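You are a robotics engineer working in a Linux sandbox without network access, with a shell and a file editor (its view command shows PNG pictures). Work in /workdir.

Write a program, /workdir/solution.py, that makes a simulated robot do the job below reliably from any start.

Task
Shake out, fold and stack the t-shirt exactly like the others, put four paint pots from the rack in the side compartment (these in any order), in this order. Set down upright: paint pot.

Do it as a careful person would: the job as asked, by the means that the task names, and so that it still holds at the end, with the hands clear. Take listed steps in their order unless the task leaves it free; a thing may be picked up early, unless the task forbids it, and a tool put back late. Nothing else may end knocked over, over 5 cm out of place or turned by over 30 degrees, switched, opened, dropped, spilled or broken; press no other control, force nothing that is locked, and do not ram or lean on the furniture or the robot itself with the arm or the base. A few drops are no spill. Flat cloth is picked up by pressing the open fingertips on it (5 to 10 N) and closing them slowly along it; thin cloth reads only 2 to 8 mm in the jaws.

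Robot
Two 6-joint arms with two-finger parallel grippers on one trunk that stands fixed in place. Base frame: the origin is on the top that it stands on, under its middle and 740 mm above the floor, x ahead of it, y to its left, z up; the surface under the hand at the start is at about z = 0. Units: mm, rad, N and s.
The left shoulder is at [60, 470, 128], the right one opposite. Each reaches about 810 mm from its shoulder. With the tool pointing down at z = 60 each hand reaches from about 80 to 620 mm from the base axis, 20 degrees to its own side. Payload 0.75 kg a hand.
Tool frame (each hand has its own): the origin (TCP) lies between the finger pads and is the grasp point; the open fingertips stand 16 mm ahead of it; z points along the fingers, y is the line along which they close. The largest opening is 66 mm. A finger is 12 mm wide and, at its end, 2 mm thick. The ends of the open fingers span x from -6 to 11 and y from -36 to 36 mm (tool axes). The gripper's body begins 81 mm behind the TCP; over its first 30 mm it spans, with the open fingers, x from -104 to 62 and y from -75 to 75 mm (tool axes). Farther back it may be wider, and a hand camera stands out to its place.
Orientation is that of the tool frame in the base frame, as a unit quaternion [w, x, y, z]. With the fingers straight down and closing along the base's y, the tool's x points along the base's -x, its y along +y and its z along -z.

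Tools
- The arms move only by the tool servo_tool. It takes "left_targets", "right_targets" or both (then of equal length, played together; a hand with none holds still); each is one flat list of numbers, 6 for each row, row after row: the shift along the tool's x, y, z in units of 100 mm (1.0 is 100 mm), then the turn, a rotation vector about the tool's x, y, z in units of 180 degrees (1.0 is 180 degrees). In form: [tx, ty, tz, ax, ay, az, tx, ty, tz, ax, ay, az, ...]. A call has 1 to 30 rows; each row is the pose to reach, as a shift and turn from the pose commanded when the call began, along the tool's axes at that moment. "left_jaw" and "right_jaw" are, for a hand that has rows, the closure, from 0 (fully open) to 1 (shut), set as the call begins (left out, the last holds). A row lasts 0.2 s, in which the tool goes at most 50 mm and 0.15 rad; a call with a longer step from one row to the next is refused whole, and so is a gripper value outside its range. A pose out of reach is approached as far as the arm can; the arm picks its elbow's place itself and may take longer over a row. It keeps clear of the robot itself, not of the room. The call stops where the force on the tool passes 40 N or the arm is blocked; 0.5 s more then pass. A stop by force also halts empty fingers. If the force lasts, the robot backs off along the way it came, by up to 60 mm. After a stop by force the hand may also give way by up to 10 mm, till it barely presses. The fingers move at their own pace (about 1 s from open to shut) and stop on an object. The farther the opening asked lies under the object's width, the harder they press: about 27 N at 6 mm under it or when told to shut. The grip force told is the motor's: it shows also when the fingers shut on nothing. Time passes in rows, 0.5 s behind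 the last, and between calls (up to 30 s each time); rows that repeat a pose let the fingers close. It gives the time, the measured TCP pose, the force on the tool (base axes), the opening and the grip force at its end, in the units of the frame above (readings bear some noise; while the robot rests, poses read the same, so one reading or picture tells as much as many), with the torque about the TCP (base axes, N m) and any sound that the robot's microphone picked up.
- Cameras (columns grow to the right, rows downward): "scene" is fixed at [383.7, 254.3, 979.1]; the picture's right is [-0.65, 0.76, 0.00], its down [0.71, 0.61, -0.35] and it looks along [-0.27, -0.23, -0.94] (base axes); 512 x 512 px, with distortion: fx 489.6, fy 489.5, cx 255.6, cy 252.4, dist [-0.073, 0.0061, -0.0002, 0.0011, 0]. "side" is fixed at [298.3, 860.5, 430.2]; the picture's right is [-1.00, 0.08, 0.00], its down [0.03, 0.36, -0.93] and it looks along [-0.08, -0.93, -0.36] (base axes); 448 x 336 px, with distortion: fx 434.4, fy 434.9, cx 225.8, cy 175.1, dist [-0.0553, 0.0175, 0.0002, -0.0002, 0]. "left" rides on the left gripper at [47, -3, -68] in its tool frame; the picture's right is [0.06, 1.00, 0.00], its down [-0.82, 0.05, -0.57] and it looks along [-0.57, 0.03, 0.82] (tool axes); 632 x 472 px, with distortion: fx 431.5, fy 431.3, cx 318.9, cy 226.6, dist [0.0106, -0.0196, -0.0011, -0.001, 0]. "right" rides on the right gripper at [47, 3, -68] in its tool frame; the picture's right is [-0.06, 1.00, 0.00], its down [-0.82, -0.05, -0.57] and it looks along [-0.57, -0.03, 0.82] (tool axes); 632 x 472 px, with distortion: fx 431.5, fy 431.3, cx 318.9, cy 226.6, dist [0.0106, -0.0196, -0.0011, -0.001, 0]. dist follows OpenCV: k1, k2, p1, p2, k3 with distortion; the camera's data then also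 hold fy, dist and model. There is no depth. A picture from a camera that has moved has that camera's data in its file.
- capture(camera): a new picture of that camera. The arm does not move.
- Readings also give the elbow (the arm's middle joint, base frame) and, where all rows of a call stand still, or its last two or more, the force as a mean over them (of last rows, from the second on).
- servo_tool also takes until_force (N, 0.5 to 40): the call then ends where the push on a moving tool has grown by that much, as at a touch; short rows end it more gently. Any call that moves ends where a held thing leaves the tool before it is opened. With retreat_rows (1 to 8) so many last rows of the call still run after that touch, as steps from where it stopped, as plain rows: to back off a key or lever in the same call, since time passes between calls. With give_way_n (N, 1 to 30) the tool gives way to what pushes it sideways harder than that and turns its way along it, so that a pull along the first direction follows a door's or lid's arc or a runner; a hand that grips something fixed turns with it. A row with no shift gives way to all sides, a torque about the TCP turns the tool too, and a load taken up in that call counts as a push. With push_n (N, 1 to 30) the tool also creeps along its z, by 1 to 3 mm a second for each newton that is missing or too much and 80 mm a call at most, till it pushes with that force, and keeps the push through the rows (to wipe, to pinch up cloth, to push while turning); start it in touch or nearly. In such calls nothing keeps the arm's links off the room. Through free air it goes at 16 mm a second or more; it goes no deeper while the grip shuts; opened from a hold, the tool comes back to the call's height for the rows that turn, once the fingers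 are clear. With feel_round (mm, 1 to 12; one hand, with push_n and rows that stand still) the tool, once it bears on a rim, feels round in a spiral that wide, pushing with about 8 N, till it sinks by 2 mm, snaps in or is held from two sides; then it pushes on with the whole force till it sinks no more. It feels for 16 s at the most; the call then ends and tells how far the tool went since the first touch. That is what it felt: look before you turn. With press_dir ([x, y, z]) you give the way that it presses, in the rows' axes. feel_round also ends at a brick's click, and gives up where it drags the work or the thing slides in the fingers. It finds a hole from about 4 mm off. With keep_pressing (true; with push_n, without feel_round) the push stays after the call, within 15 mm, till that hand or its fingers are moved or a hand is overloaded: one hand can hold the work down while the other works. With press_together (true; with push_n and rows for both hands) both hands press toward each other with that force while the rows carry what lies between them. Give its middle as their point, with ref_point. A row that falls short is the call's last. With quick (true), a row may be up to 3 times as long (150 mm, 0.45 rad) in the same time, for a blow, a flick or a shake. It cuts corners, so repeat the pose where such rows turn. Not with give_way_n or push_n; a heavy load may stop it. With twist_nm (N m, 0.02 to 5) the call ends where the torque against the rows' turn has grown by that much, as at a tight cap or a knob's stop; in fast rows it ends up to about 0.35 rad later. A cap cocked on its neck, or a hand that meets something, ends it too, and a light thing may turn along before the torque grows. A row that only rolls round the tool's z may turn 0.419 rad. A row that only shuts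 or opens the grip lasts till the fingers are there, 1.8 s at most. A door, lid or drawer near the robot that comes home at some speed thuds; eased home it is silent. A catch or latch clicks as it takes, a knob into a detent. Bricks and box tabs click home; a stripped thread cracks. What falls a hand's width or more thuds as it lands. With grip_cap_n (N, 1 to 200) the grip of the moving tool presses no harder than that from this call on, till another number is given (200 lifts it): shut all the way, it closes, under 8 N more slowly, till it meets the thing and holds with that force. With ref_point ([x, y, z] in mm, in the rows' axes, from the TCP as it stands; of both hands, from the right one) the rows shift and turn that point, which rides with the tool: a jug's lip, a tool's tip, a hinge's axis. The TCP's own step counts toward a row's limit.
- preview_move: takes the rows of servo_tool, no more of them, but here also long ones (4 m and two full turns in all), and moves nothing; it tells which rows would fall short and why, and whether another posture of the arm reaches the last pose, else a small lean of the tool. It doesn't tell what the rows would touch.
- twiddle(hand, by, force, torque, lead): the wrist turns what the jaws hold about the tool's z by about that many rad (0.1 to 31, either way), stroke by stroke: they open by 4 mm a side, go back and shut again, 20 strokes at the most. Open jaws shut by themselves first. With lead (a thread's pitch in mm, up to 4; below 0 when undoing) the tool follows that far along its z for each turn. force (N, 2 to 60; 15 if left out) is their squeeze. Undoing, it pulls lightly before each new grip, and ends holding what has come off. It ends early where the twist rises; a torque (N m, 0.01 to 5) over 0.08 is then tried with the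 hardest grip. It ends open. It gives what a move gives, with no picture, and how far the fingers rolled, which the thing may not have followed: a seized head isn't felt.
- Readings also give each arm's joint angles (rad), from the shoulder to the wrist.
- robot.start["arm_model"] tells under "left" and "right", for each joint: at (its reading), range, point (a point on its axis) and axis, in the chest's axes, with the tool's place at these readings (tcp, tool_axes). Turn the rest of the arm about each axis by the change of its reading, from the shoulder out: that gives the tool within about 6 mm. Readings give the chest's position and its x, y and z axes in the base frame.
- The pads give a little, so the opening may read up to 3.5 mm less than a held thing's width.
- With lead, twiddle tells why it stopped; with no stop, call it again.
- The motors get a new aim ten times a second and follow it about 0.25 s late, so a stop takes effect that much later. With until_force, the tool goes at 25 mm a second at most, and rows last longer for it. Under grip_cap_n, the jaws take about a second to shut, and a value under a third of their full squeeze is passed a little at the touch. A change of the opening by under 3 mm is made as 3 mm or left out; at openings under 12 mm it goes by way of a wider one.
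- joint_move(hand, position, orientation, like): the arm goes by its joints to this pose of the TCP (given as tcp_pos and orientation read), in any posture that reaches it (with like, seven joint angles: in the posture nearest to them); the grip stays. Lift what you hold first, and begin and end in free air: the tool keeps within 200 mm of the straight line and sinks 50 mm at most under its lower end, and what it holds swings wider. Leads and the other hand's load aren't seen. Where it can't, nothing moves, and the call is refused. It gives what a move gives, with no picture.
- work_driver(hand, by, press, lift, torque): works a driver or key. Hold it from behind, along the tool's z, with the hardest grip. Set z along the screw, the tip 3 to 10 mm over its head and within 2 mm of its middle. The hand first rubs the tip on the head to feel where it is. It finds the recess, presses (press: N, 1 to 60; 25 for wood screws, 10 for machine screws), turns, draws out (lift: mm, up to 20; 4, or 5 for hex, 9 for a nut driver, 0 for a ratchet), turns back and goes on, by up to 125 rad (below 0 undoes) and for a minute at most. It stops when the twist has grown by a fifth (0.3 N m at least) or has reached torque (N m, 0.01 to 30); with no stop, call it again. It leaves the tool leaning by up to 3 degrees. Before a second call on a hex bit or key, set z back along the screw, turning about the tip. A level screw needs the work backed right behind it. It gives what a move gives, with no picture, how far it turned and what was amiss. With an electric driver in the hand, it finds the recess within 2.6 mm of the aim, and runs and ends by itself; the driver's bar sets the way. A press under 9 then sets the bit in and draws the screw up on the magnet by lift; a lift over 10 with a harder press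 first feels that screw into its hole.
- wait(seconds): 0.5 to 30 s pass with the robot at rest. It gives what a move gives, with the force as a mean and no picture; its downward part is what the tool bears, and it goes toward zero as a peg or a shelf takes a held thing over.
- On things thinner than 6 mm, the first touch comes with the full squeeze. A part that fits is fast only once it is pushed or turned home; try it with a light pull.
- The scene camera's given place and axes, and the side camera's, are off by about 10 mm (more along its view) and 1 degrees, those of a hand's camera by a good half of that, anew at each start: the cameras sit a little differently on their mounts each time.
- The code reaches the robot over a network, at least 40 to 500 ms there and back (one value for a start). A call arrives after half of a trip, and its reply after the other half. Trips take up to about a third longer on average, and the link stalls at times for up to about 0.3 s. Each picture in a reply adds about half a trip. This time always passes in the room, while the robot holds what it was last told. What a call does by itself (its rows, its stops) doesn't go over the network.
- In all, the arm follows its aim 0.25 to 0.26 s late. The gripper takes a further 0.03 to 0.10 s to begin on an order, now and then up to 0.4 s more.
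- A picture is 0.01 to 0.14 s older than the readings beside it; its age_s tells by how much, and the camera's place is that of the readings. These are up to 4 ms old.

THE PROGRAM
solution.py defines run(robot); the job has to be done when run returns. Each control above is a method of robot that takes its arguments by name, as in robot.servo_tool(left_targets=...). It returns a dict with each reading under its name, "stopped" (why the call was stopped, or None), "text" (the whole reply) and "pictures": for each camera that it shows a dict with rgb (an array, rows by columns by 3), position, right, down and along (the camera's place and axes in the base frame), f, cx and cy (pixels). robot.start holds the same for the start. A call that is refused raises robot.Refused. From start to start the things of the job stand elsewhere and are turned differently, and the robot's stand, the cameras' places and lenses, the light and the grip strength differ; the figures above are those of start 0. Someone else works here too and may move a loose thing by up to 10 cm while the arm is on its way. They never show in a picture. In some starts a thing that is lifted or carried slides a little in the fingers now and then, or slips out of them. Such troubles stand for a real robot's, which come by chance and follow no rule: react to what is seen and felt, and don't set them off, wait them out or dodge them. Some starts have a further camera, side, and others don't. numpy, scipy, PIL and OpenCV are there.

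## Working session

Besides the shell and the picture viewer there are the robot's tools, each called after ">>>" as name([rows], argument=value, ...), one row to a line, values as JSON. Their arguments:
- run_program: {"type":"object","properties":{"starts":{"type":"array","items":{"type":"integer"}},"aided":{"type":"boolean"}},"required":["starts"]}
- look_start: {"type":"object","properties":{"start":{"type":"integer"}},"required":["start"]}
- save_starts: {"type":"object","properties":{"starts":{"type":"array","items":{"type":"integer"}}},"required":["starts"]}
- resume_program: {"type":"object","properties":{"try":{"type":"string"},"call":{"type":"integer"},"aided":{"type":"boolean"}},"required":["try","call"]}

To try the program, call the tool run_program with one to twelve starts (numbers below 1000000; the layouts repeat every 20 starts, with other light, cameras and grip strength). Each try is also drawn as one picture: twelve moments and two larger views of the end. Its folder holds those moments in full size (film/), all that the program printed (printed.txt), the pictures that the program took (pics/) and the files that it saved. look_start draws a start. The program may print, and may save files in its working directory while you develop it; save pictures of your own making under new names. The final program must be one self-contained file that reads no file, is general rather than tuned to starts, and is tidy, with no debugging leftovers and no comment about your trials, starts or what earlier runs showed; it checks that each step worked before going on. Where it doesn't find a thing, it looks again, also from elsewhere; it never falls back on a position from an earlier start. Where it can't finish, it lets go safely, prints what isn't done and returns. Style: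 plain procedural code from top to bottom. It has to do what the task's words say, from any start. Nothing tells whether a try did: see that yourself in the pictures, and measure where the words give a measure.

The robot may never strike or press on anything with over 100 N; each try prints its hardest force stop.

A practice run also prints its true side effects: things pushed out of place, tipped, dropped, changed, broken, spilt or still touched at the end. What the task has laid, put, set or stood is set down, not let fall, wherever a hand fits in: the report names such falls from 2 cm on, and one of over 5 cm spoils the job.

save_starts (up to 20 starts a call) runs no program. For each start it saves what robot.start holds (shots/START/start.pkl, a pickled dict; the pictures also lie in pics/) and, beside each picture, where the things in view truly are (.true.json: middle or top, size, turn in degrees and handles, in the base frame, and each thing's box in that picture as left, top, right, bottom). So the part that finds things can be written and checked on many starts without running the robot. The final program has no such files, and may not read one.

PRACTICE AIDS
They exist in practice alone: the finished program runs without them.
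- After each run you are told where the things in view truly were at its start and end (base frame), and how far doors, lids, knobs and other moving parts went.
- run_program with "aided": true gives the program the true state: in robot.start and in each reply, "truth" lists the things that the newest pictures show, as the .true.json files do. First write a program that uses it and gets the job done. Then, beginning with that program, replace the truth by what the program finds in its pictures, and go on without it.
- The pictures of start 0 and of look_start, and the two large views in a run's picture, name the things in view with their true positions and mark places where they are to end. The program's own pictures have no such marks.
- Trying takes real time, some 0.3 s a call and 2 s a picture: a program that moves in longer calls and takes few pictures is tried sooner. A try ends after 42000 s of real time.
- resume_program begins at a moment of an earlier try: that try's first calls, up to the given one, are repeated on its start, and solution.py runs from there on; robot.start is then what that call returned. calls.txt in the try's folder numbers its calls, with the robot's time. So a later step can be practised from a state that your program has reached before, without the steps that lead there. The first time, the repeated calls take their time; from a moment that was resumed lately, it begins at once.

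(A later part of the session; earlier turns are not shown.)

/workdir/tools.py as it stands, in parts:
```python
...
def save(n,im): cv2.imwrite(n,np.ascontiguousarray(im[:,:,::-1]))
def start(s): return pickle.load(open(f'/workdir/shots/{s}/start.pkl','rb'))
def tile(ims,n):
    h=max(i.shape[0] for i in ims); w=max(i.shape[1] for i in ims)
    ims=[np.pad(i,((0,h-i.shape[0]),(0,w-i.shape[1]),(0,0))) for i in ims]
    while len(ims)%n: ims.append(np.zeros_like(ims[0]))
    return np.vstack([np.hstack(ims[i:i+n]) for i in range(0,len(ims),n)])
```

View /workdir/v/a.png

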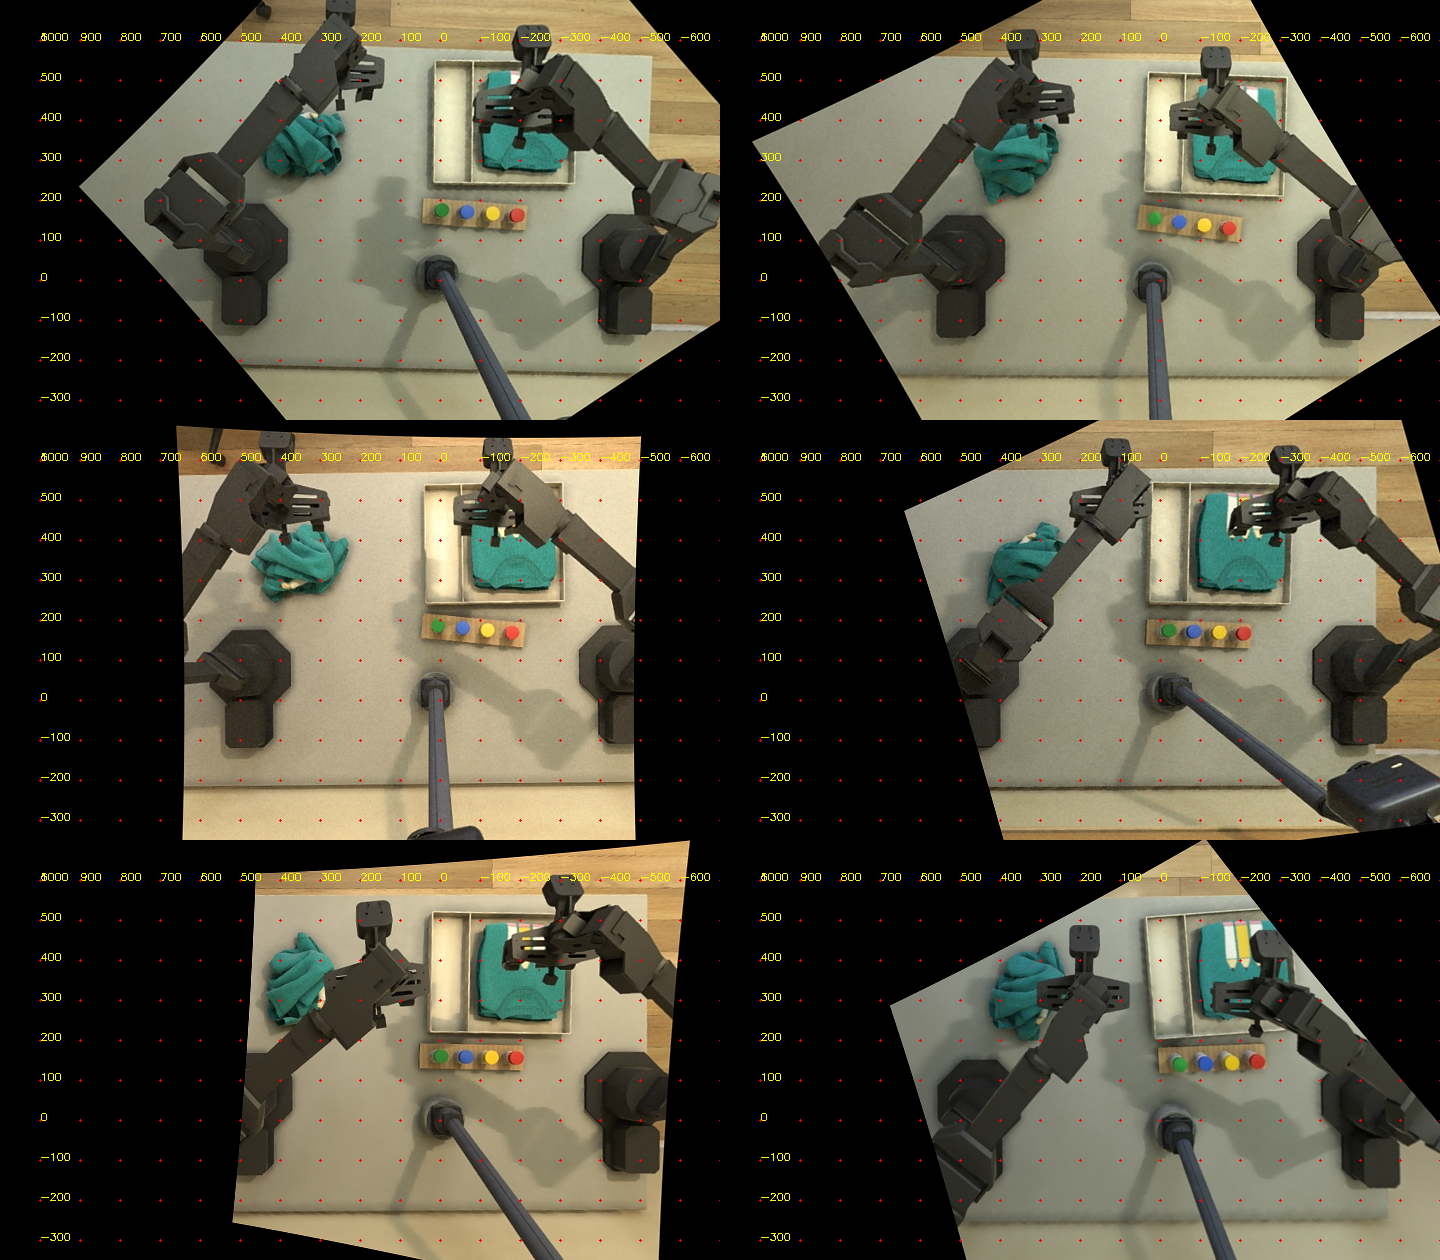

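View /workdir/v/b.png

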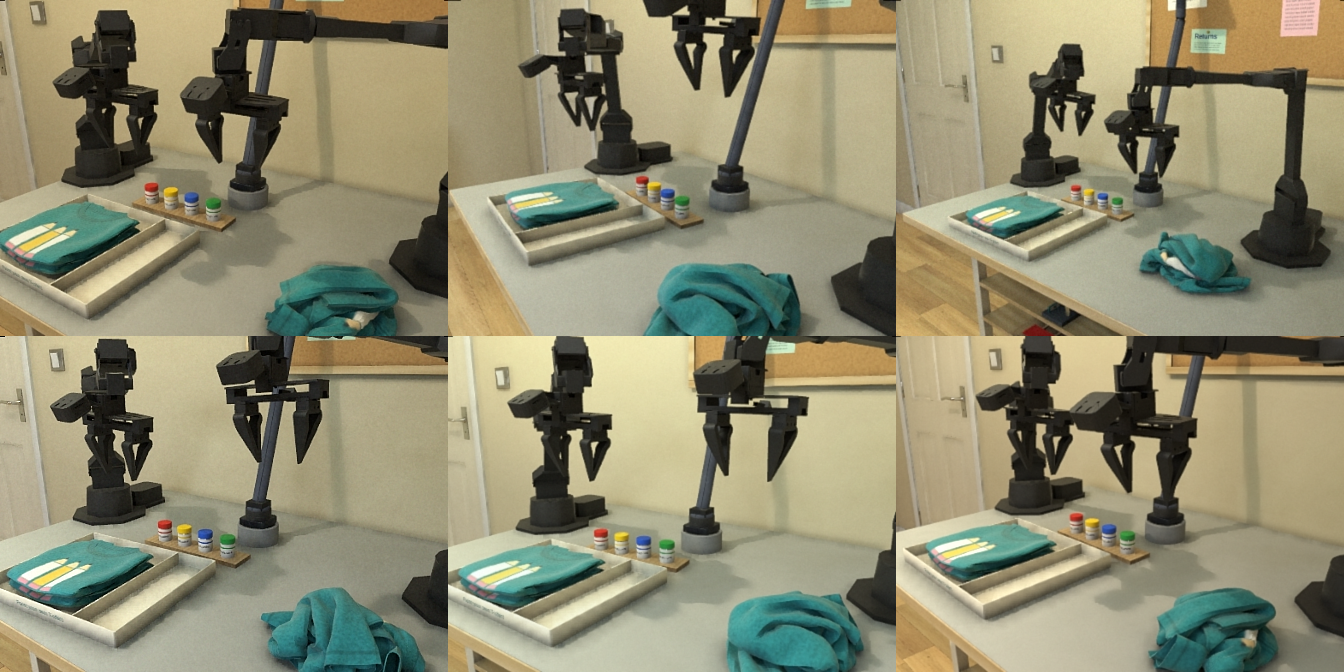

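```bash
cd /workdir; cat > lib0.py <<'E'
import numpy as np, time
from scipy.spatial.transform import Rotation as Rot, Slerp
R=None; CMD={}; LAST={}
def quat2R(q): return Rot.from_quat([q[1],q[2],q[3],q[0]]).as_matrix()
def R2quat(M):
    q=Rot.from_matrix(M).as_quat(); return [float(q[3]),float(q[0]),float(q[1]),float(q[2])]
def init(robot):
    global R; R=robot; LAST.update(robot.start)
    for h in('left','right'): sync(h)
def pos(h): return np.array(LAST[h+'_tcp_pos'],float)
def ori(h): return quat2R(LAST[h+'_orientation'])
def sync(h): CMD[h]=(pos(h),ori(h))
def down(yaw=0,tilt=0,toward=None):
    """yaw deg: direction in which the camera side faces away... yaw=0: tool x = -X. tilt: fingers lean toward azimuth `toward`"""
    M=Rot.from_euler('z',yaw,degrees=True).as_matrix()@np.diag([-1.,1,-1])
    a=np.radians(yaw if toward is None else toward)
    return Rot.from_rotvec(np.radians(tilt)*np.array([np.sin(a),-np.cos(a),0])).as_matrix()@M
def rows(h,poses):
    p0,M0=CMD[h]; out=[]
    for p,M in poses:
        out+=list(M0.T@(np.asarray(p)-p0)/100)+list(Rot.from_matrix(M0.T@M).as_rotvec()/np.pi)
    return [float(v) for v in out]
def brief(r):
    s=f"t={r['clock']:.1f} stop={r['stopped']}"
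    for h in('left','right'):
        s+=f" | {h[0]} {np.round(r[h+'_tcp_pos']).astype(int)} e={np.round(np.array(r[h+'_tcp_pos'])-CMD[h][0],1)} F={r[h+'_contact_force']} w={r[h+'_gripper_width']}"
    return s
def play(paths,jaws={},**kw):
    n=len(next(iter(paths.values())))
    for i in range(0,n,30):
        a=dict(kw)
        for h,p in paths.items():
            a[h+'_targets']=rows(h,p[i:i+30])
            if h in jaws: a[h+'_jaw']=jaws[h]
        t=time.time(); r=R.servo_tool(**a); LAST.update(r)
        for h,p in paths.items(): CMD[h]=(np.array(p[i:i+30][-1][0],float),p[i:i+30][-1][1])
        print(f'[{time.time()-t:.1f}s]',brief(r),flush=True)
        if r['stopped']:
            print(r['text'][:400])
            for h in paths: sync(h)
            break
    return r
def seg(a,b,n):
    s=Slerp([0,1],Rot.from_matrix([a[1],b[1]]))
    return [(a[0]+(np.asarray(b[0],float)-a[0])*k/n,s(k/n).as_matrix()) for k in range(1,n+1)]
def move(step=45,jaws={},hold=0,turn=.14,**goals):
    kw={k:goals.pop(k) for k in list(goals) if k not in('left','right')}
    g={h:(np.array(v[0],float),v[1] if v[1] is not None else CMD[h][1]) for h,v in goals.items()}
    n=max(max(np.linalg.norm(g[h][0]-CMD[h][0])/step,Rot.from_matrix(CMD[h][1].T@g[h][1]).magnitude()/turn) for h in g)
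    n=max(1,int(np.ceil(n)))
    return play({h:seg(CMD[h],g[h],n)+[g[h]]*hold for h in g},jaws,**kw)
def jaw(h,v,n=1,**kw): return play({h:[CMD[h]]*n},{h:v},**kw)
def cap(c):
    t=time.time(); r=R.capture(camera=c); print(f'[{time.time()-t:.1f}s] cap',c)
    for x in r.get('truth',[]) if isinstance(r.get('truth'),list) else []:
        if 'teal' in x['name']: print({k:v for k,v in x.items() if k!='box'})
    return r['pictures'][c]
E
cat > solution.py <<'E'
import sys,os; sys.path.insert(0,'/workdir')
from lib0 import *
def run(robot):
    print(os.getcwd(), [a for a in dir(robot) if a[0]!='_'], type(robot.start.get('truth')))
    init(robot)
    r=move(left=([325,336,200],down(0)),right=([300,-250,300],down(0)))
    print(r['text']); print(r.keys(), r['pictures'].keys())
    move(left=([325,336,45],down(0)),step=25)
    jaw('left',1,5)
    move(left=([380,300,400],down(0)))
    cap('side')
    move(left=([380,300,640],down(-30,80)))
    cap('side'); cap('scene')
    p,M=CMD['left']
    play({'left':[(p+[0,0,-100],M),(p,M)]*4+[(p,M)]*3},quick=True)
    cap('side'); cap('scene')
E
```

```text
(no output)
```

>>> run_program(starts=[3], aided=true)

```text
start 3: the program ran to its end; ended at 19 s after 11 calls; force stops 0; side effects: tee is still touched; picture: runs/002_start3/film.png
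truly, at the start (base frame, mm): teal t-shirt middle [314.0, 343.0, 30.0], its own corners (two of the hem, then the upper outer ends) [[260.0, 403.0, 2.0], [290.0, 325.0, 5.0], [258.0, 278.0, 1.0], [316.0, 448.0, 1.0]], the middle of its top edge [383.0, 269.0, 9.0], 18% lying open; paint pot middle [150.0, -123.0, 30.0], turned 88.0 degrees; side compartment top [370.0, -28.0, 4.0], turned 91.0 degrees; paint pot middle [152.0, -63.0, 30.0], turned 88.0 degrees; paint pot middle [147.0, -182.0, 30.0], turned 88.0 degrees; paint pot middle [155.0, -3.0, 30.0], turned 88.0 degrees; folded t-shirt middle [378.0, -200.0, 35.0], turned 92.0 degrees; gift box middle [373.0, -153.0, 15.0], turned 91.0 degrees; rack middle [151.0, -93.0, 5.0], turned 88.0 degrees; folded t-shirt middle [370.0, -203.0, 14.0], turned 90.0 degrees
truly, at the end (base frame, mm): teal t-shirt middle [414.0, 291.0, 500.0], its own corners (two of the hem, then the upper outer ends) [[354.0, 337.0, 411.0], [394.0, 302.0, 502.0], [366.0, 233.0, 439.0], [467.0, 319.0, 270.0]], the middle of its top edge [369.0, 183.0, 446.0], 12% lying open; paint pot middle [150.0, -123.0, 30.0], turned 88.0 degrees; side compartment top [370.0, -28.0, 4.0], turned 91.0 degrees; paint pot middle [152.0, -63.0, 30.0], turned 88.0 degrees; paint pot middle [147.0, -182.0, 30.0], turned 88.0 degrees; paint pot middle [155.0, -3.0, 30.0], turned 88.0 degrees; folded t-shirt middle [378.0, -200.0, 35.0], turned 92.0 degrees; folded t-shirt middle [370.0, -203.0, 14.0], turned 90.0 degrees; gift box middle [373.0, -153.0, 15.0], turned 91.0 degrees; rack middle [151.0, -93.0, 5.0], turned 88.0 degrees
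=[ 2.5 -2.4  5.1] F=[-0.1, -0.7, 5.0] w=65.9 | r [ 303 -247  298] e=[ 3.   3.4 -2.3] F=[6.2, 7.5, 5.3] w=65.9
[47.6s] t=7.2 stop=None | l [327 334  48] e=[ 1.8 -2.   3. ] F=[2.3, -1.1, 3.0] w=9.0 | r [ 303 -247  298] e=[ 2.8  3.1 -2.4] F=[5.7, 7.6, 4.6] w=65.9
[34.1s] t=9.8 stop=None | l [377 303 386] e=[ -2.6   3.3 -13.8] F=[-9.7, 6.6, -11.7] w=8.6 | r [ 303 -247  298] e=[ 2.7  2.9 -2.5] F=[4.8, 4.6, 4.0] w=65.9
[3.2s] cap side
{'name': 'teal t-shirt', 'centre': [358.0, 308.0, 266.0], 'corners': [[424.0, 358.0, 326.0], [284.0, 398.0, 124.0], [287.0, 256.0, 234.0], [402.0, 217.0, 182.0]], 'top_z': 415.0, 'own_corners': [[287.0, 256.0, 234.0], [324.0, 291.0, 286.0], [333.0, 237.0, 207.0], [334.0, 379.0, 33.0]], 'lies_open': 0.12, 'neck': [386.0, 214.0, 190.0]}
[41.5s] t=13.4 stop=None | l [379 303 622] e=[ -1.4   3.3 -17.5] F=[4.2, -2.1, 8.7] w=8.3 | r [ 303 -247  298] e=[ 2.8  2.6 -2.3] F=[4.5, 5.2, 2.8] w=65.9
[4.3s] cap side
{'name': 'teal t-shirt', 'centre': [417.0, 290.0, 502.0], 'corners': [[464.0, 226.0, 363.0], [465.0, 367.0, 332.0], [348.0, 336.0, 433.0], [378.0, 179.0, 449.0]], 'top_z': 655.0, 'own_corners': [[356.0, 338.0, 414.0], [396.0, 300.0, 504.0], [372.0, 229.0, 441.0], [470.0, 317.0, 272.0]], 'lies_open': 0.12, 'neck': [378.0, 179.0, 449.0]}
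[6.2s] cap scene
{'name': 'teal t-shirt', 'centre': [417.0, 291.0, 502.0], 'corners': [[464.0, 228.0, 363.0], [469.0, 366.0, 325.0], [347.0, 334.0, 433.0], [377.0, 180.0, 448.0]], 'top_z': 655.0, 'own_corners': [[355.0, 337.0, 414.0], [396.0, 300.0, 504.0], [372.0, 230.0, 441.0], [471.0, 319.0, 272.0]], 'lies_open': 0.12, 'neck': [377.0, 180.0, 448.0]}
[58.6s] t=17.9 stop=None | l [378 302 621] e=[ -2.4   2.5 -18.6] F=[-4.1, 1.9, -12.3] w=8.3 | r [ 303 -248  298] e=[ 2.7  2.4 -2.2] F=[3.2, 4.4, 2.3] w=65.9
[3.4s] cap side
{'name': 'teal t-shirt', 'centre': [414.0, 291.0, 500.0], 'corners': [[460.0, 228.0, 360.0], [475.0, 356.0, 303.0], [350.0, 340.0, 421.0], [373.0, 182.0, 446.0]], 'top_z': 654.0, 'own_corners': [[354.0, 338.0, 411.0], [394.0, 301.0, 502.0], [368.0, 231.0, 438.0], [468.0, 320.0, 270.0]], 'lies_open': 0.12, 'neck': [373.0, 182.0, 446.0]}
[5.3s] cap scene
{'name': 'teal t-shirt', 'centre': [413.0, 291.0, 500.0], 'corners': [[456.0, 226.0, 359.0], [458.0, 365.0, 330.0], [350.0, 339.0, 421.0], [369.0, 182.0, 447.0]], 'top_z': 654.0, 'own_corners': [[354.0, 337.0, 411.0], [394.0, 301.0, 502.0], [366.0, 232.0, 439.0], [465.0, 318.0, 269.0]], 'lies_open': 0.12, 'neck': [369.0, 182.0, 447.0]}
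```

```bash
cd /workdir; ls runs runs/002_start3 runs/002_start3/*/; head -c 3000 runs/002_start3/printed.txt; cat runs/002_start3/calls.txt | cut -c1-200
```

```text
runs:
002_start3

runs/002_start3:
calls.txt
film
film.png
pics
printed.txt
solution.py

runs/002_start3/film/:
00_0s.png
01_0s.png
02_7s.png
03_7s.png
04_13s.png
05_13s.png
06_14s.png
07_14s.png
08_19s.png
09_19s.png
10_19s.png
11_19s.png

runs/002_start3/pics/:
000_left.json
000_left.png
000_right.json
000_right.png
000_scene.json
000_scene.png
000_side.json
000_side.png
006_side.json
006_side.png
009_side.json
009_side.png
010_scene.json
010_scene.png
012_side.json
012_side.png
013_scene.json
013_scene.png
/workdir/runs/002_start3 ['Refused', 'start'] <class 'list'>
[1.1s] t=1.7 stop=None | l [326 333 198] e=[ 1.2 -3.  -1.9] F=[6.8, -4.7, 2.2] w=65.9 | r [ 304 -246  299] e=[ 3.5  3.5 -1.4] F=[7.0, 7.3, 5.9] w=65.9
clock: 1.7
left_tcp_pos: [326.2, 333.0, 198.1]
left_orientation: [-0.001, -0.003, 1.0, -0.002]
left_contact_force: [6.8, -4.7, 2.2]
left_moment: [0.07, 0.0, 0.1]
left_gripper_width: 65.9
left_grasp_force: 0.0
left_joint angles: [0.473, -0.192, 0.0, 1.881, 0.003, 1.45, 0.476]
left_elbow: [61.0, 469.0, 434.0]
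right_tcp_pos: [303.5, -246.5, 298.6]
right_orientation: [-0.001, -0.001, 1.0, 0.002]
right_contact_force: [7.0, 7.3, 5.9]
right_moment: [-0.12, 0.01, -0.17]
right_gripper_width: 65.9
right_grasp_force: 0.1
right_joint angles: [0.74, -0.07, 0.0, 1.417, 0.005, 1.796, 0.74]
right_elbow: [88.1, -443.8, 431.0]
left joints allow a turn about the tool's z of: [3.491, -2.443]
right joints allow a turn about the tool's z of: [2.269, -3.665]
chest position: [0.1, -0.1, 128.1]
chest axes: [[1.0, 0.0, 0.0], [0.0, 1.0, 0.0], [0.0, 0.0, 1.0]]
dict_keys(['stopped', 'text', 'clock', 'left_tcp_pos', 'left_orientation', 'left_contact_force', 'left_moment', 'left_gripper_width', 'left_grasp_force', 'left_joint angles', 'left_elbow', 'right_tcp_pos', 'right_orientation', 'right_contact_force', 'right_moment', 'right_gripper_width', 'right_grasp_force', 'right_joint angles', 'right_elbow', "left joints allow a turn about the tool's z of", "right joints allow a turn about the tool's z of", 'chest position', 'chest axes', 'truth', 'pictures']) dict_keys([])
[7.6s] t=4.0 stop=None | l [328 334  50] e=[ 2.5 -2.4  5.1] F=[-0.1, -0.7, 5.0] w=65.9 | r [ 303 -247  298] e=[ 3.   3.4 -2.3] F=[6.2, 7.5, 5.3] w=65.9
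[47.6s] t=7.2 stop=None | l [327 334  48] e=[ 1.8 -2.   3. ] F=[2.3, -1.1, 3.0] w=9.0 | r [ 303 -247  298] e=[ 2.8  3.1 -2.4] F=[5.7, 7.6, 4.6] w=65.9
[34.1s] t=9.8 stop=None | l [377 303 386] e=[ -2.6   3.3 -13.8] F=[-9.7, 6.6, -11.7] w=8.6 | r [ 303 -247  298] e=[ 2.7  2.9 -2.5] F=[4.8, 4.6, 4.0] w=65.9
[3.2s] cap side
{'name': 'teal t-shirt', 'centre': [358.0, 308.0, 266.0], 'corners': [[424.0, 358.0, 326.0], [284.0, 398.0, 124.0], [287.0, 256.0, 234.0], [402.0, 217.0, 182.0]], 'top_z': 415.0, 'own_corners': [[287.0, 256.0, 234.0], [324.0, 291.0, 286.0], [333.0, 237.0, 207.0], [334.0, 379.0, 33.0]], 'lies_open': 0.12, 'neck': [386.0, 214.0, 190.0]}
[41.5s] t=13.4 stop=None | l [379 303 622] e=[ -1.4   3.3 -17.5] F=[4.2, -2.1, 8.7] w=8.3 | r [ 303 -247  298] e=[ 2.8  2.6 -2.3] F=[4.5, 5.2, 2.8] w=65.9
[4.3s] cap side
{'name': 'teal t-shirt', 'centre': [417.0, 290.0, 502.0], 'corners': [[464.0, 226.0, 363.0], [465.0, 367.0, 332.0], [348.0, 336.0, 433.0], [378.0, 179.0, 449.0]], 'top_z': 655.0, 'own_corners': [[356.0, 338.0, 414.0], [396.0, 300.0, 504.0], [372.0, 229.0, 441.0], [470.0, 317.0, 272.0]], 'lies_open': 0.12, 'neck': [378.0, 179.0, 449.0]}
[6.2s] cap scene
{'name': 'teal t-shirt', 'centre': [417.0, 291.0, 502.0], 'corners': [[464.0, 228.0, 363.1 1.7 s servo_tool
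2 4.0 s servo_tool
3 7.2 s servo_tool
4 9.8 s servo_tool
5 10.1 s capture
6 13.4 s servo_tool
7 13.6 s capture
8 14.0 s capture
9 17.9 s servo_tool
10 18.2 s capture
11 18.6 s capture
```

View /workdir/runs/002_start3/film.png

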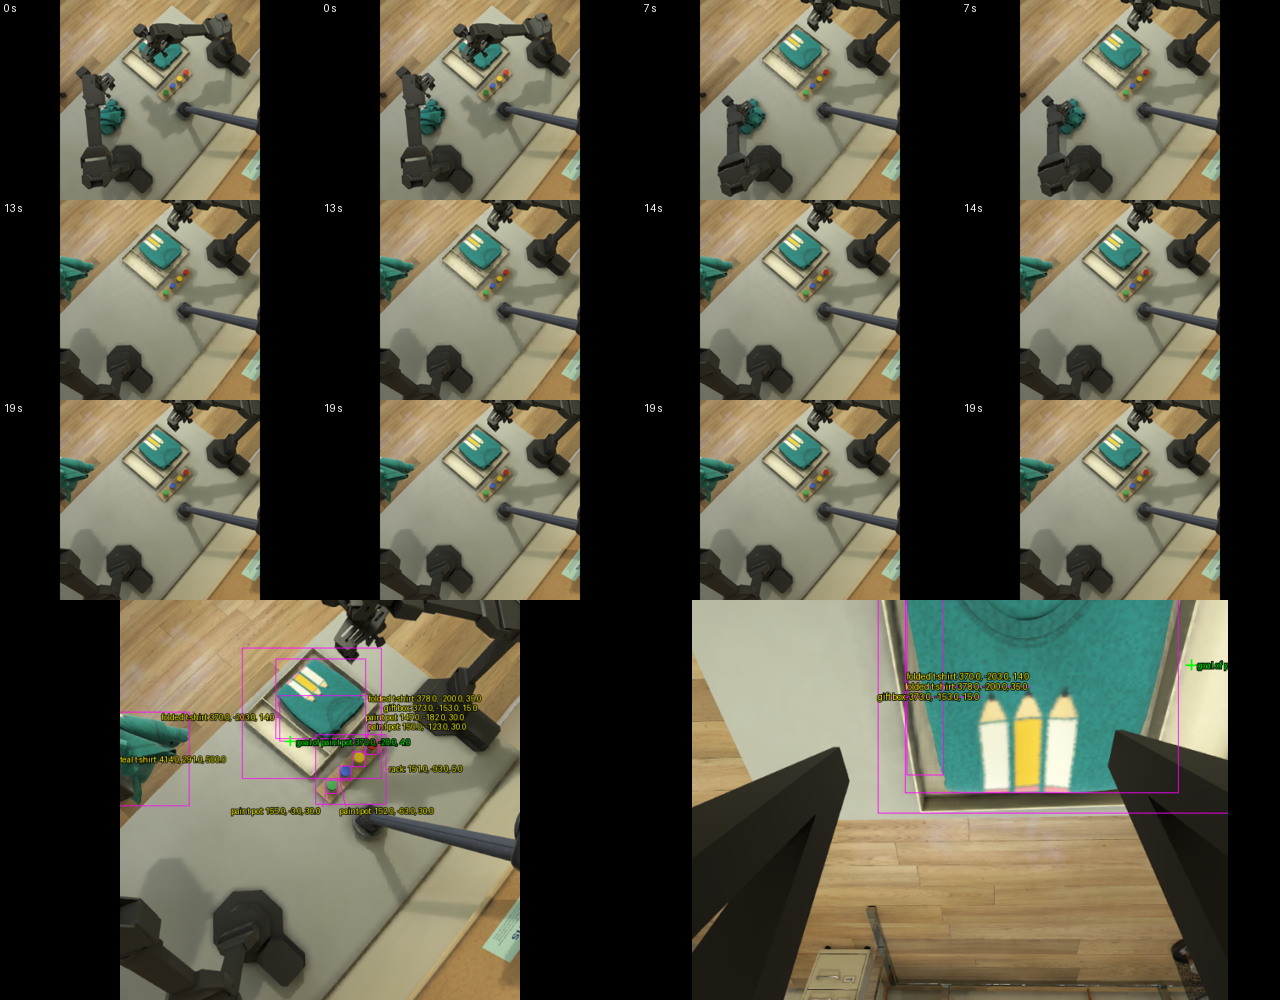

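```bash
cd /workdir; cat >> tools.py <<'E'
def load(path):
    c=json.load(open(path+'.json')); c['rgb']=cv2.imread(path+'.png')[:,:,::-1].copy(); return c
E
python3 -c "
from tools import *
d='runs/002_start3/pics/'
save('v/a.png',tile([cv2.resize(load(d+n)['rgb'][:,150:],None,fx=1.7,fy=1.7,interpolation=cv2.INTER_CUBIC) for n in ('006_side','009_side','012_side')],3))
"
```

```text
(no output)
```

View /workdir/v/a.png

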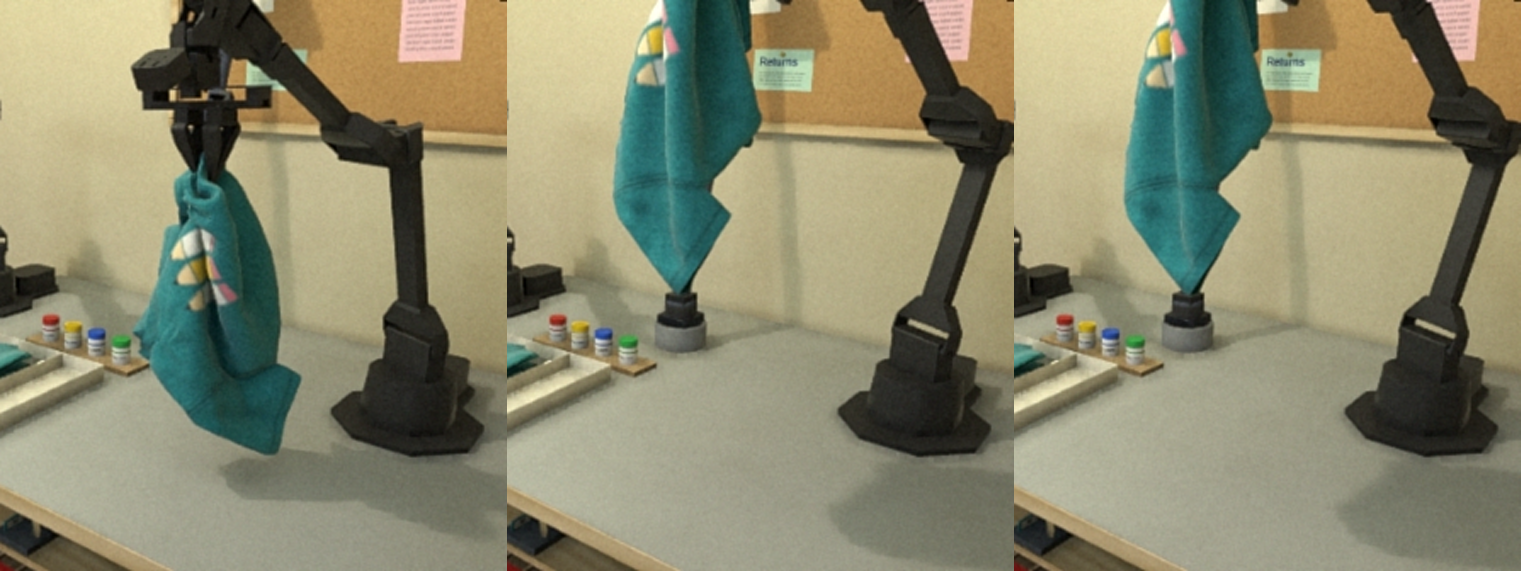

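```bash
cd /workdir; cat >> lib0.py <<'E'
import os
def startno(): return int(os.getcwd().split('start')[-1].split('_')[0])
def tee():
    return [x for x in LAST['truth'] if 'teal' in x['name']][0]
SH={'left':np.array([60,470,128.]),'right':np.array([60,-470,128.])}
def azim(h,p): d=np.asarray(p)[:2]-SH[h][:2]; return np.degrees(np.arctan2(d[1],d[0]))
def natural(h,p,tilt=0,roll=0):
    a=azim(h,p); return down(a+roll,tilt,a)
def pinch(h,xy,M,open_=.4,f=7,above=110):
    move(**{h:([xy[0],xy[1],above],M)},jaws={h:open_})
    move(**{h:([xy[0],xy[1],28],M)},step=35)
    play({h:[CMD[h]]*6},push_n=f)
    r=play({h:[CMD[h]]*6},{h:1},push_n=f)
    print(r['text'][:900])
    CMD[h]=(np.array([CMD[h][0][0],CMD[h][0][1],pos(h)[2]]),CMD[h][1])
E
cat > solution.py <<'E'
import sys,os; sys.path.insert(0,'/workdir')
from lib0 import *
def run(robot):
    init(robot); s=startno(); print(time.time())
    t=tee(); c=np.array(t['centre']); k={0:3,1:3,2:0,4:2}[s]
    p=np.array(t['own_corners'][k]); d=(p-c)[:2]; d/=np.linalg.norm(d)
    print(robot.preview_move(left_targets=[0,0,-5,0,0,0])['text'])
    move(right=([250,-150,300],natural('right',[330,330],60)))
    yaw=np.degrees(np.arctan2(d[1],d[0])); a=azim('left',p); yaw=(yaw-a+90)%180-90+a
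    pinch('left',p[:2]-d*10,down(yaw))
    cap('left')
    q=[340,250,380]; move(left=(q,down(yaw)))
    q=[340,250,680]; move(left=(q,natural('left',q,90)),hold=2)
    cap('right'); cap('side')
    q=[340,150,560]; move(left=(q,natural('left',q,70)))
    q=[360,620,40]; move(left=(q,natural('left',q,0)))
    jaw('left',.3)
    move(left=([200,750,300],natural('left',[200,750],0)))
    cap('scene'); cap('right'); print(time.time())
E
```

```text
(no output)
```

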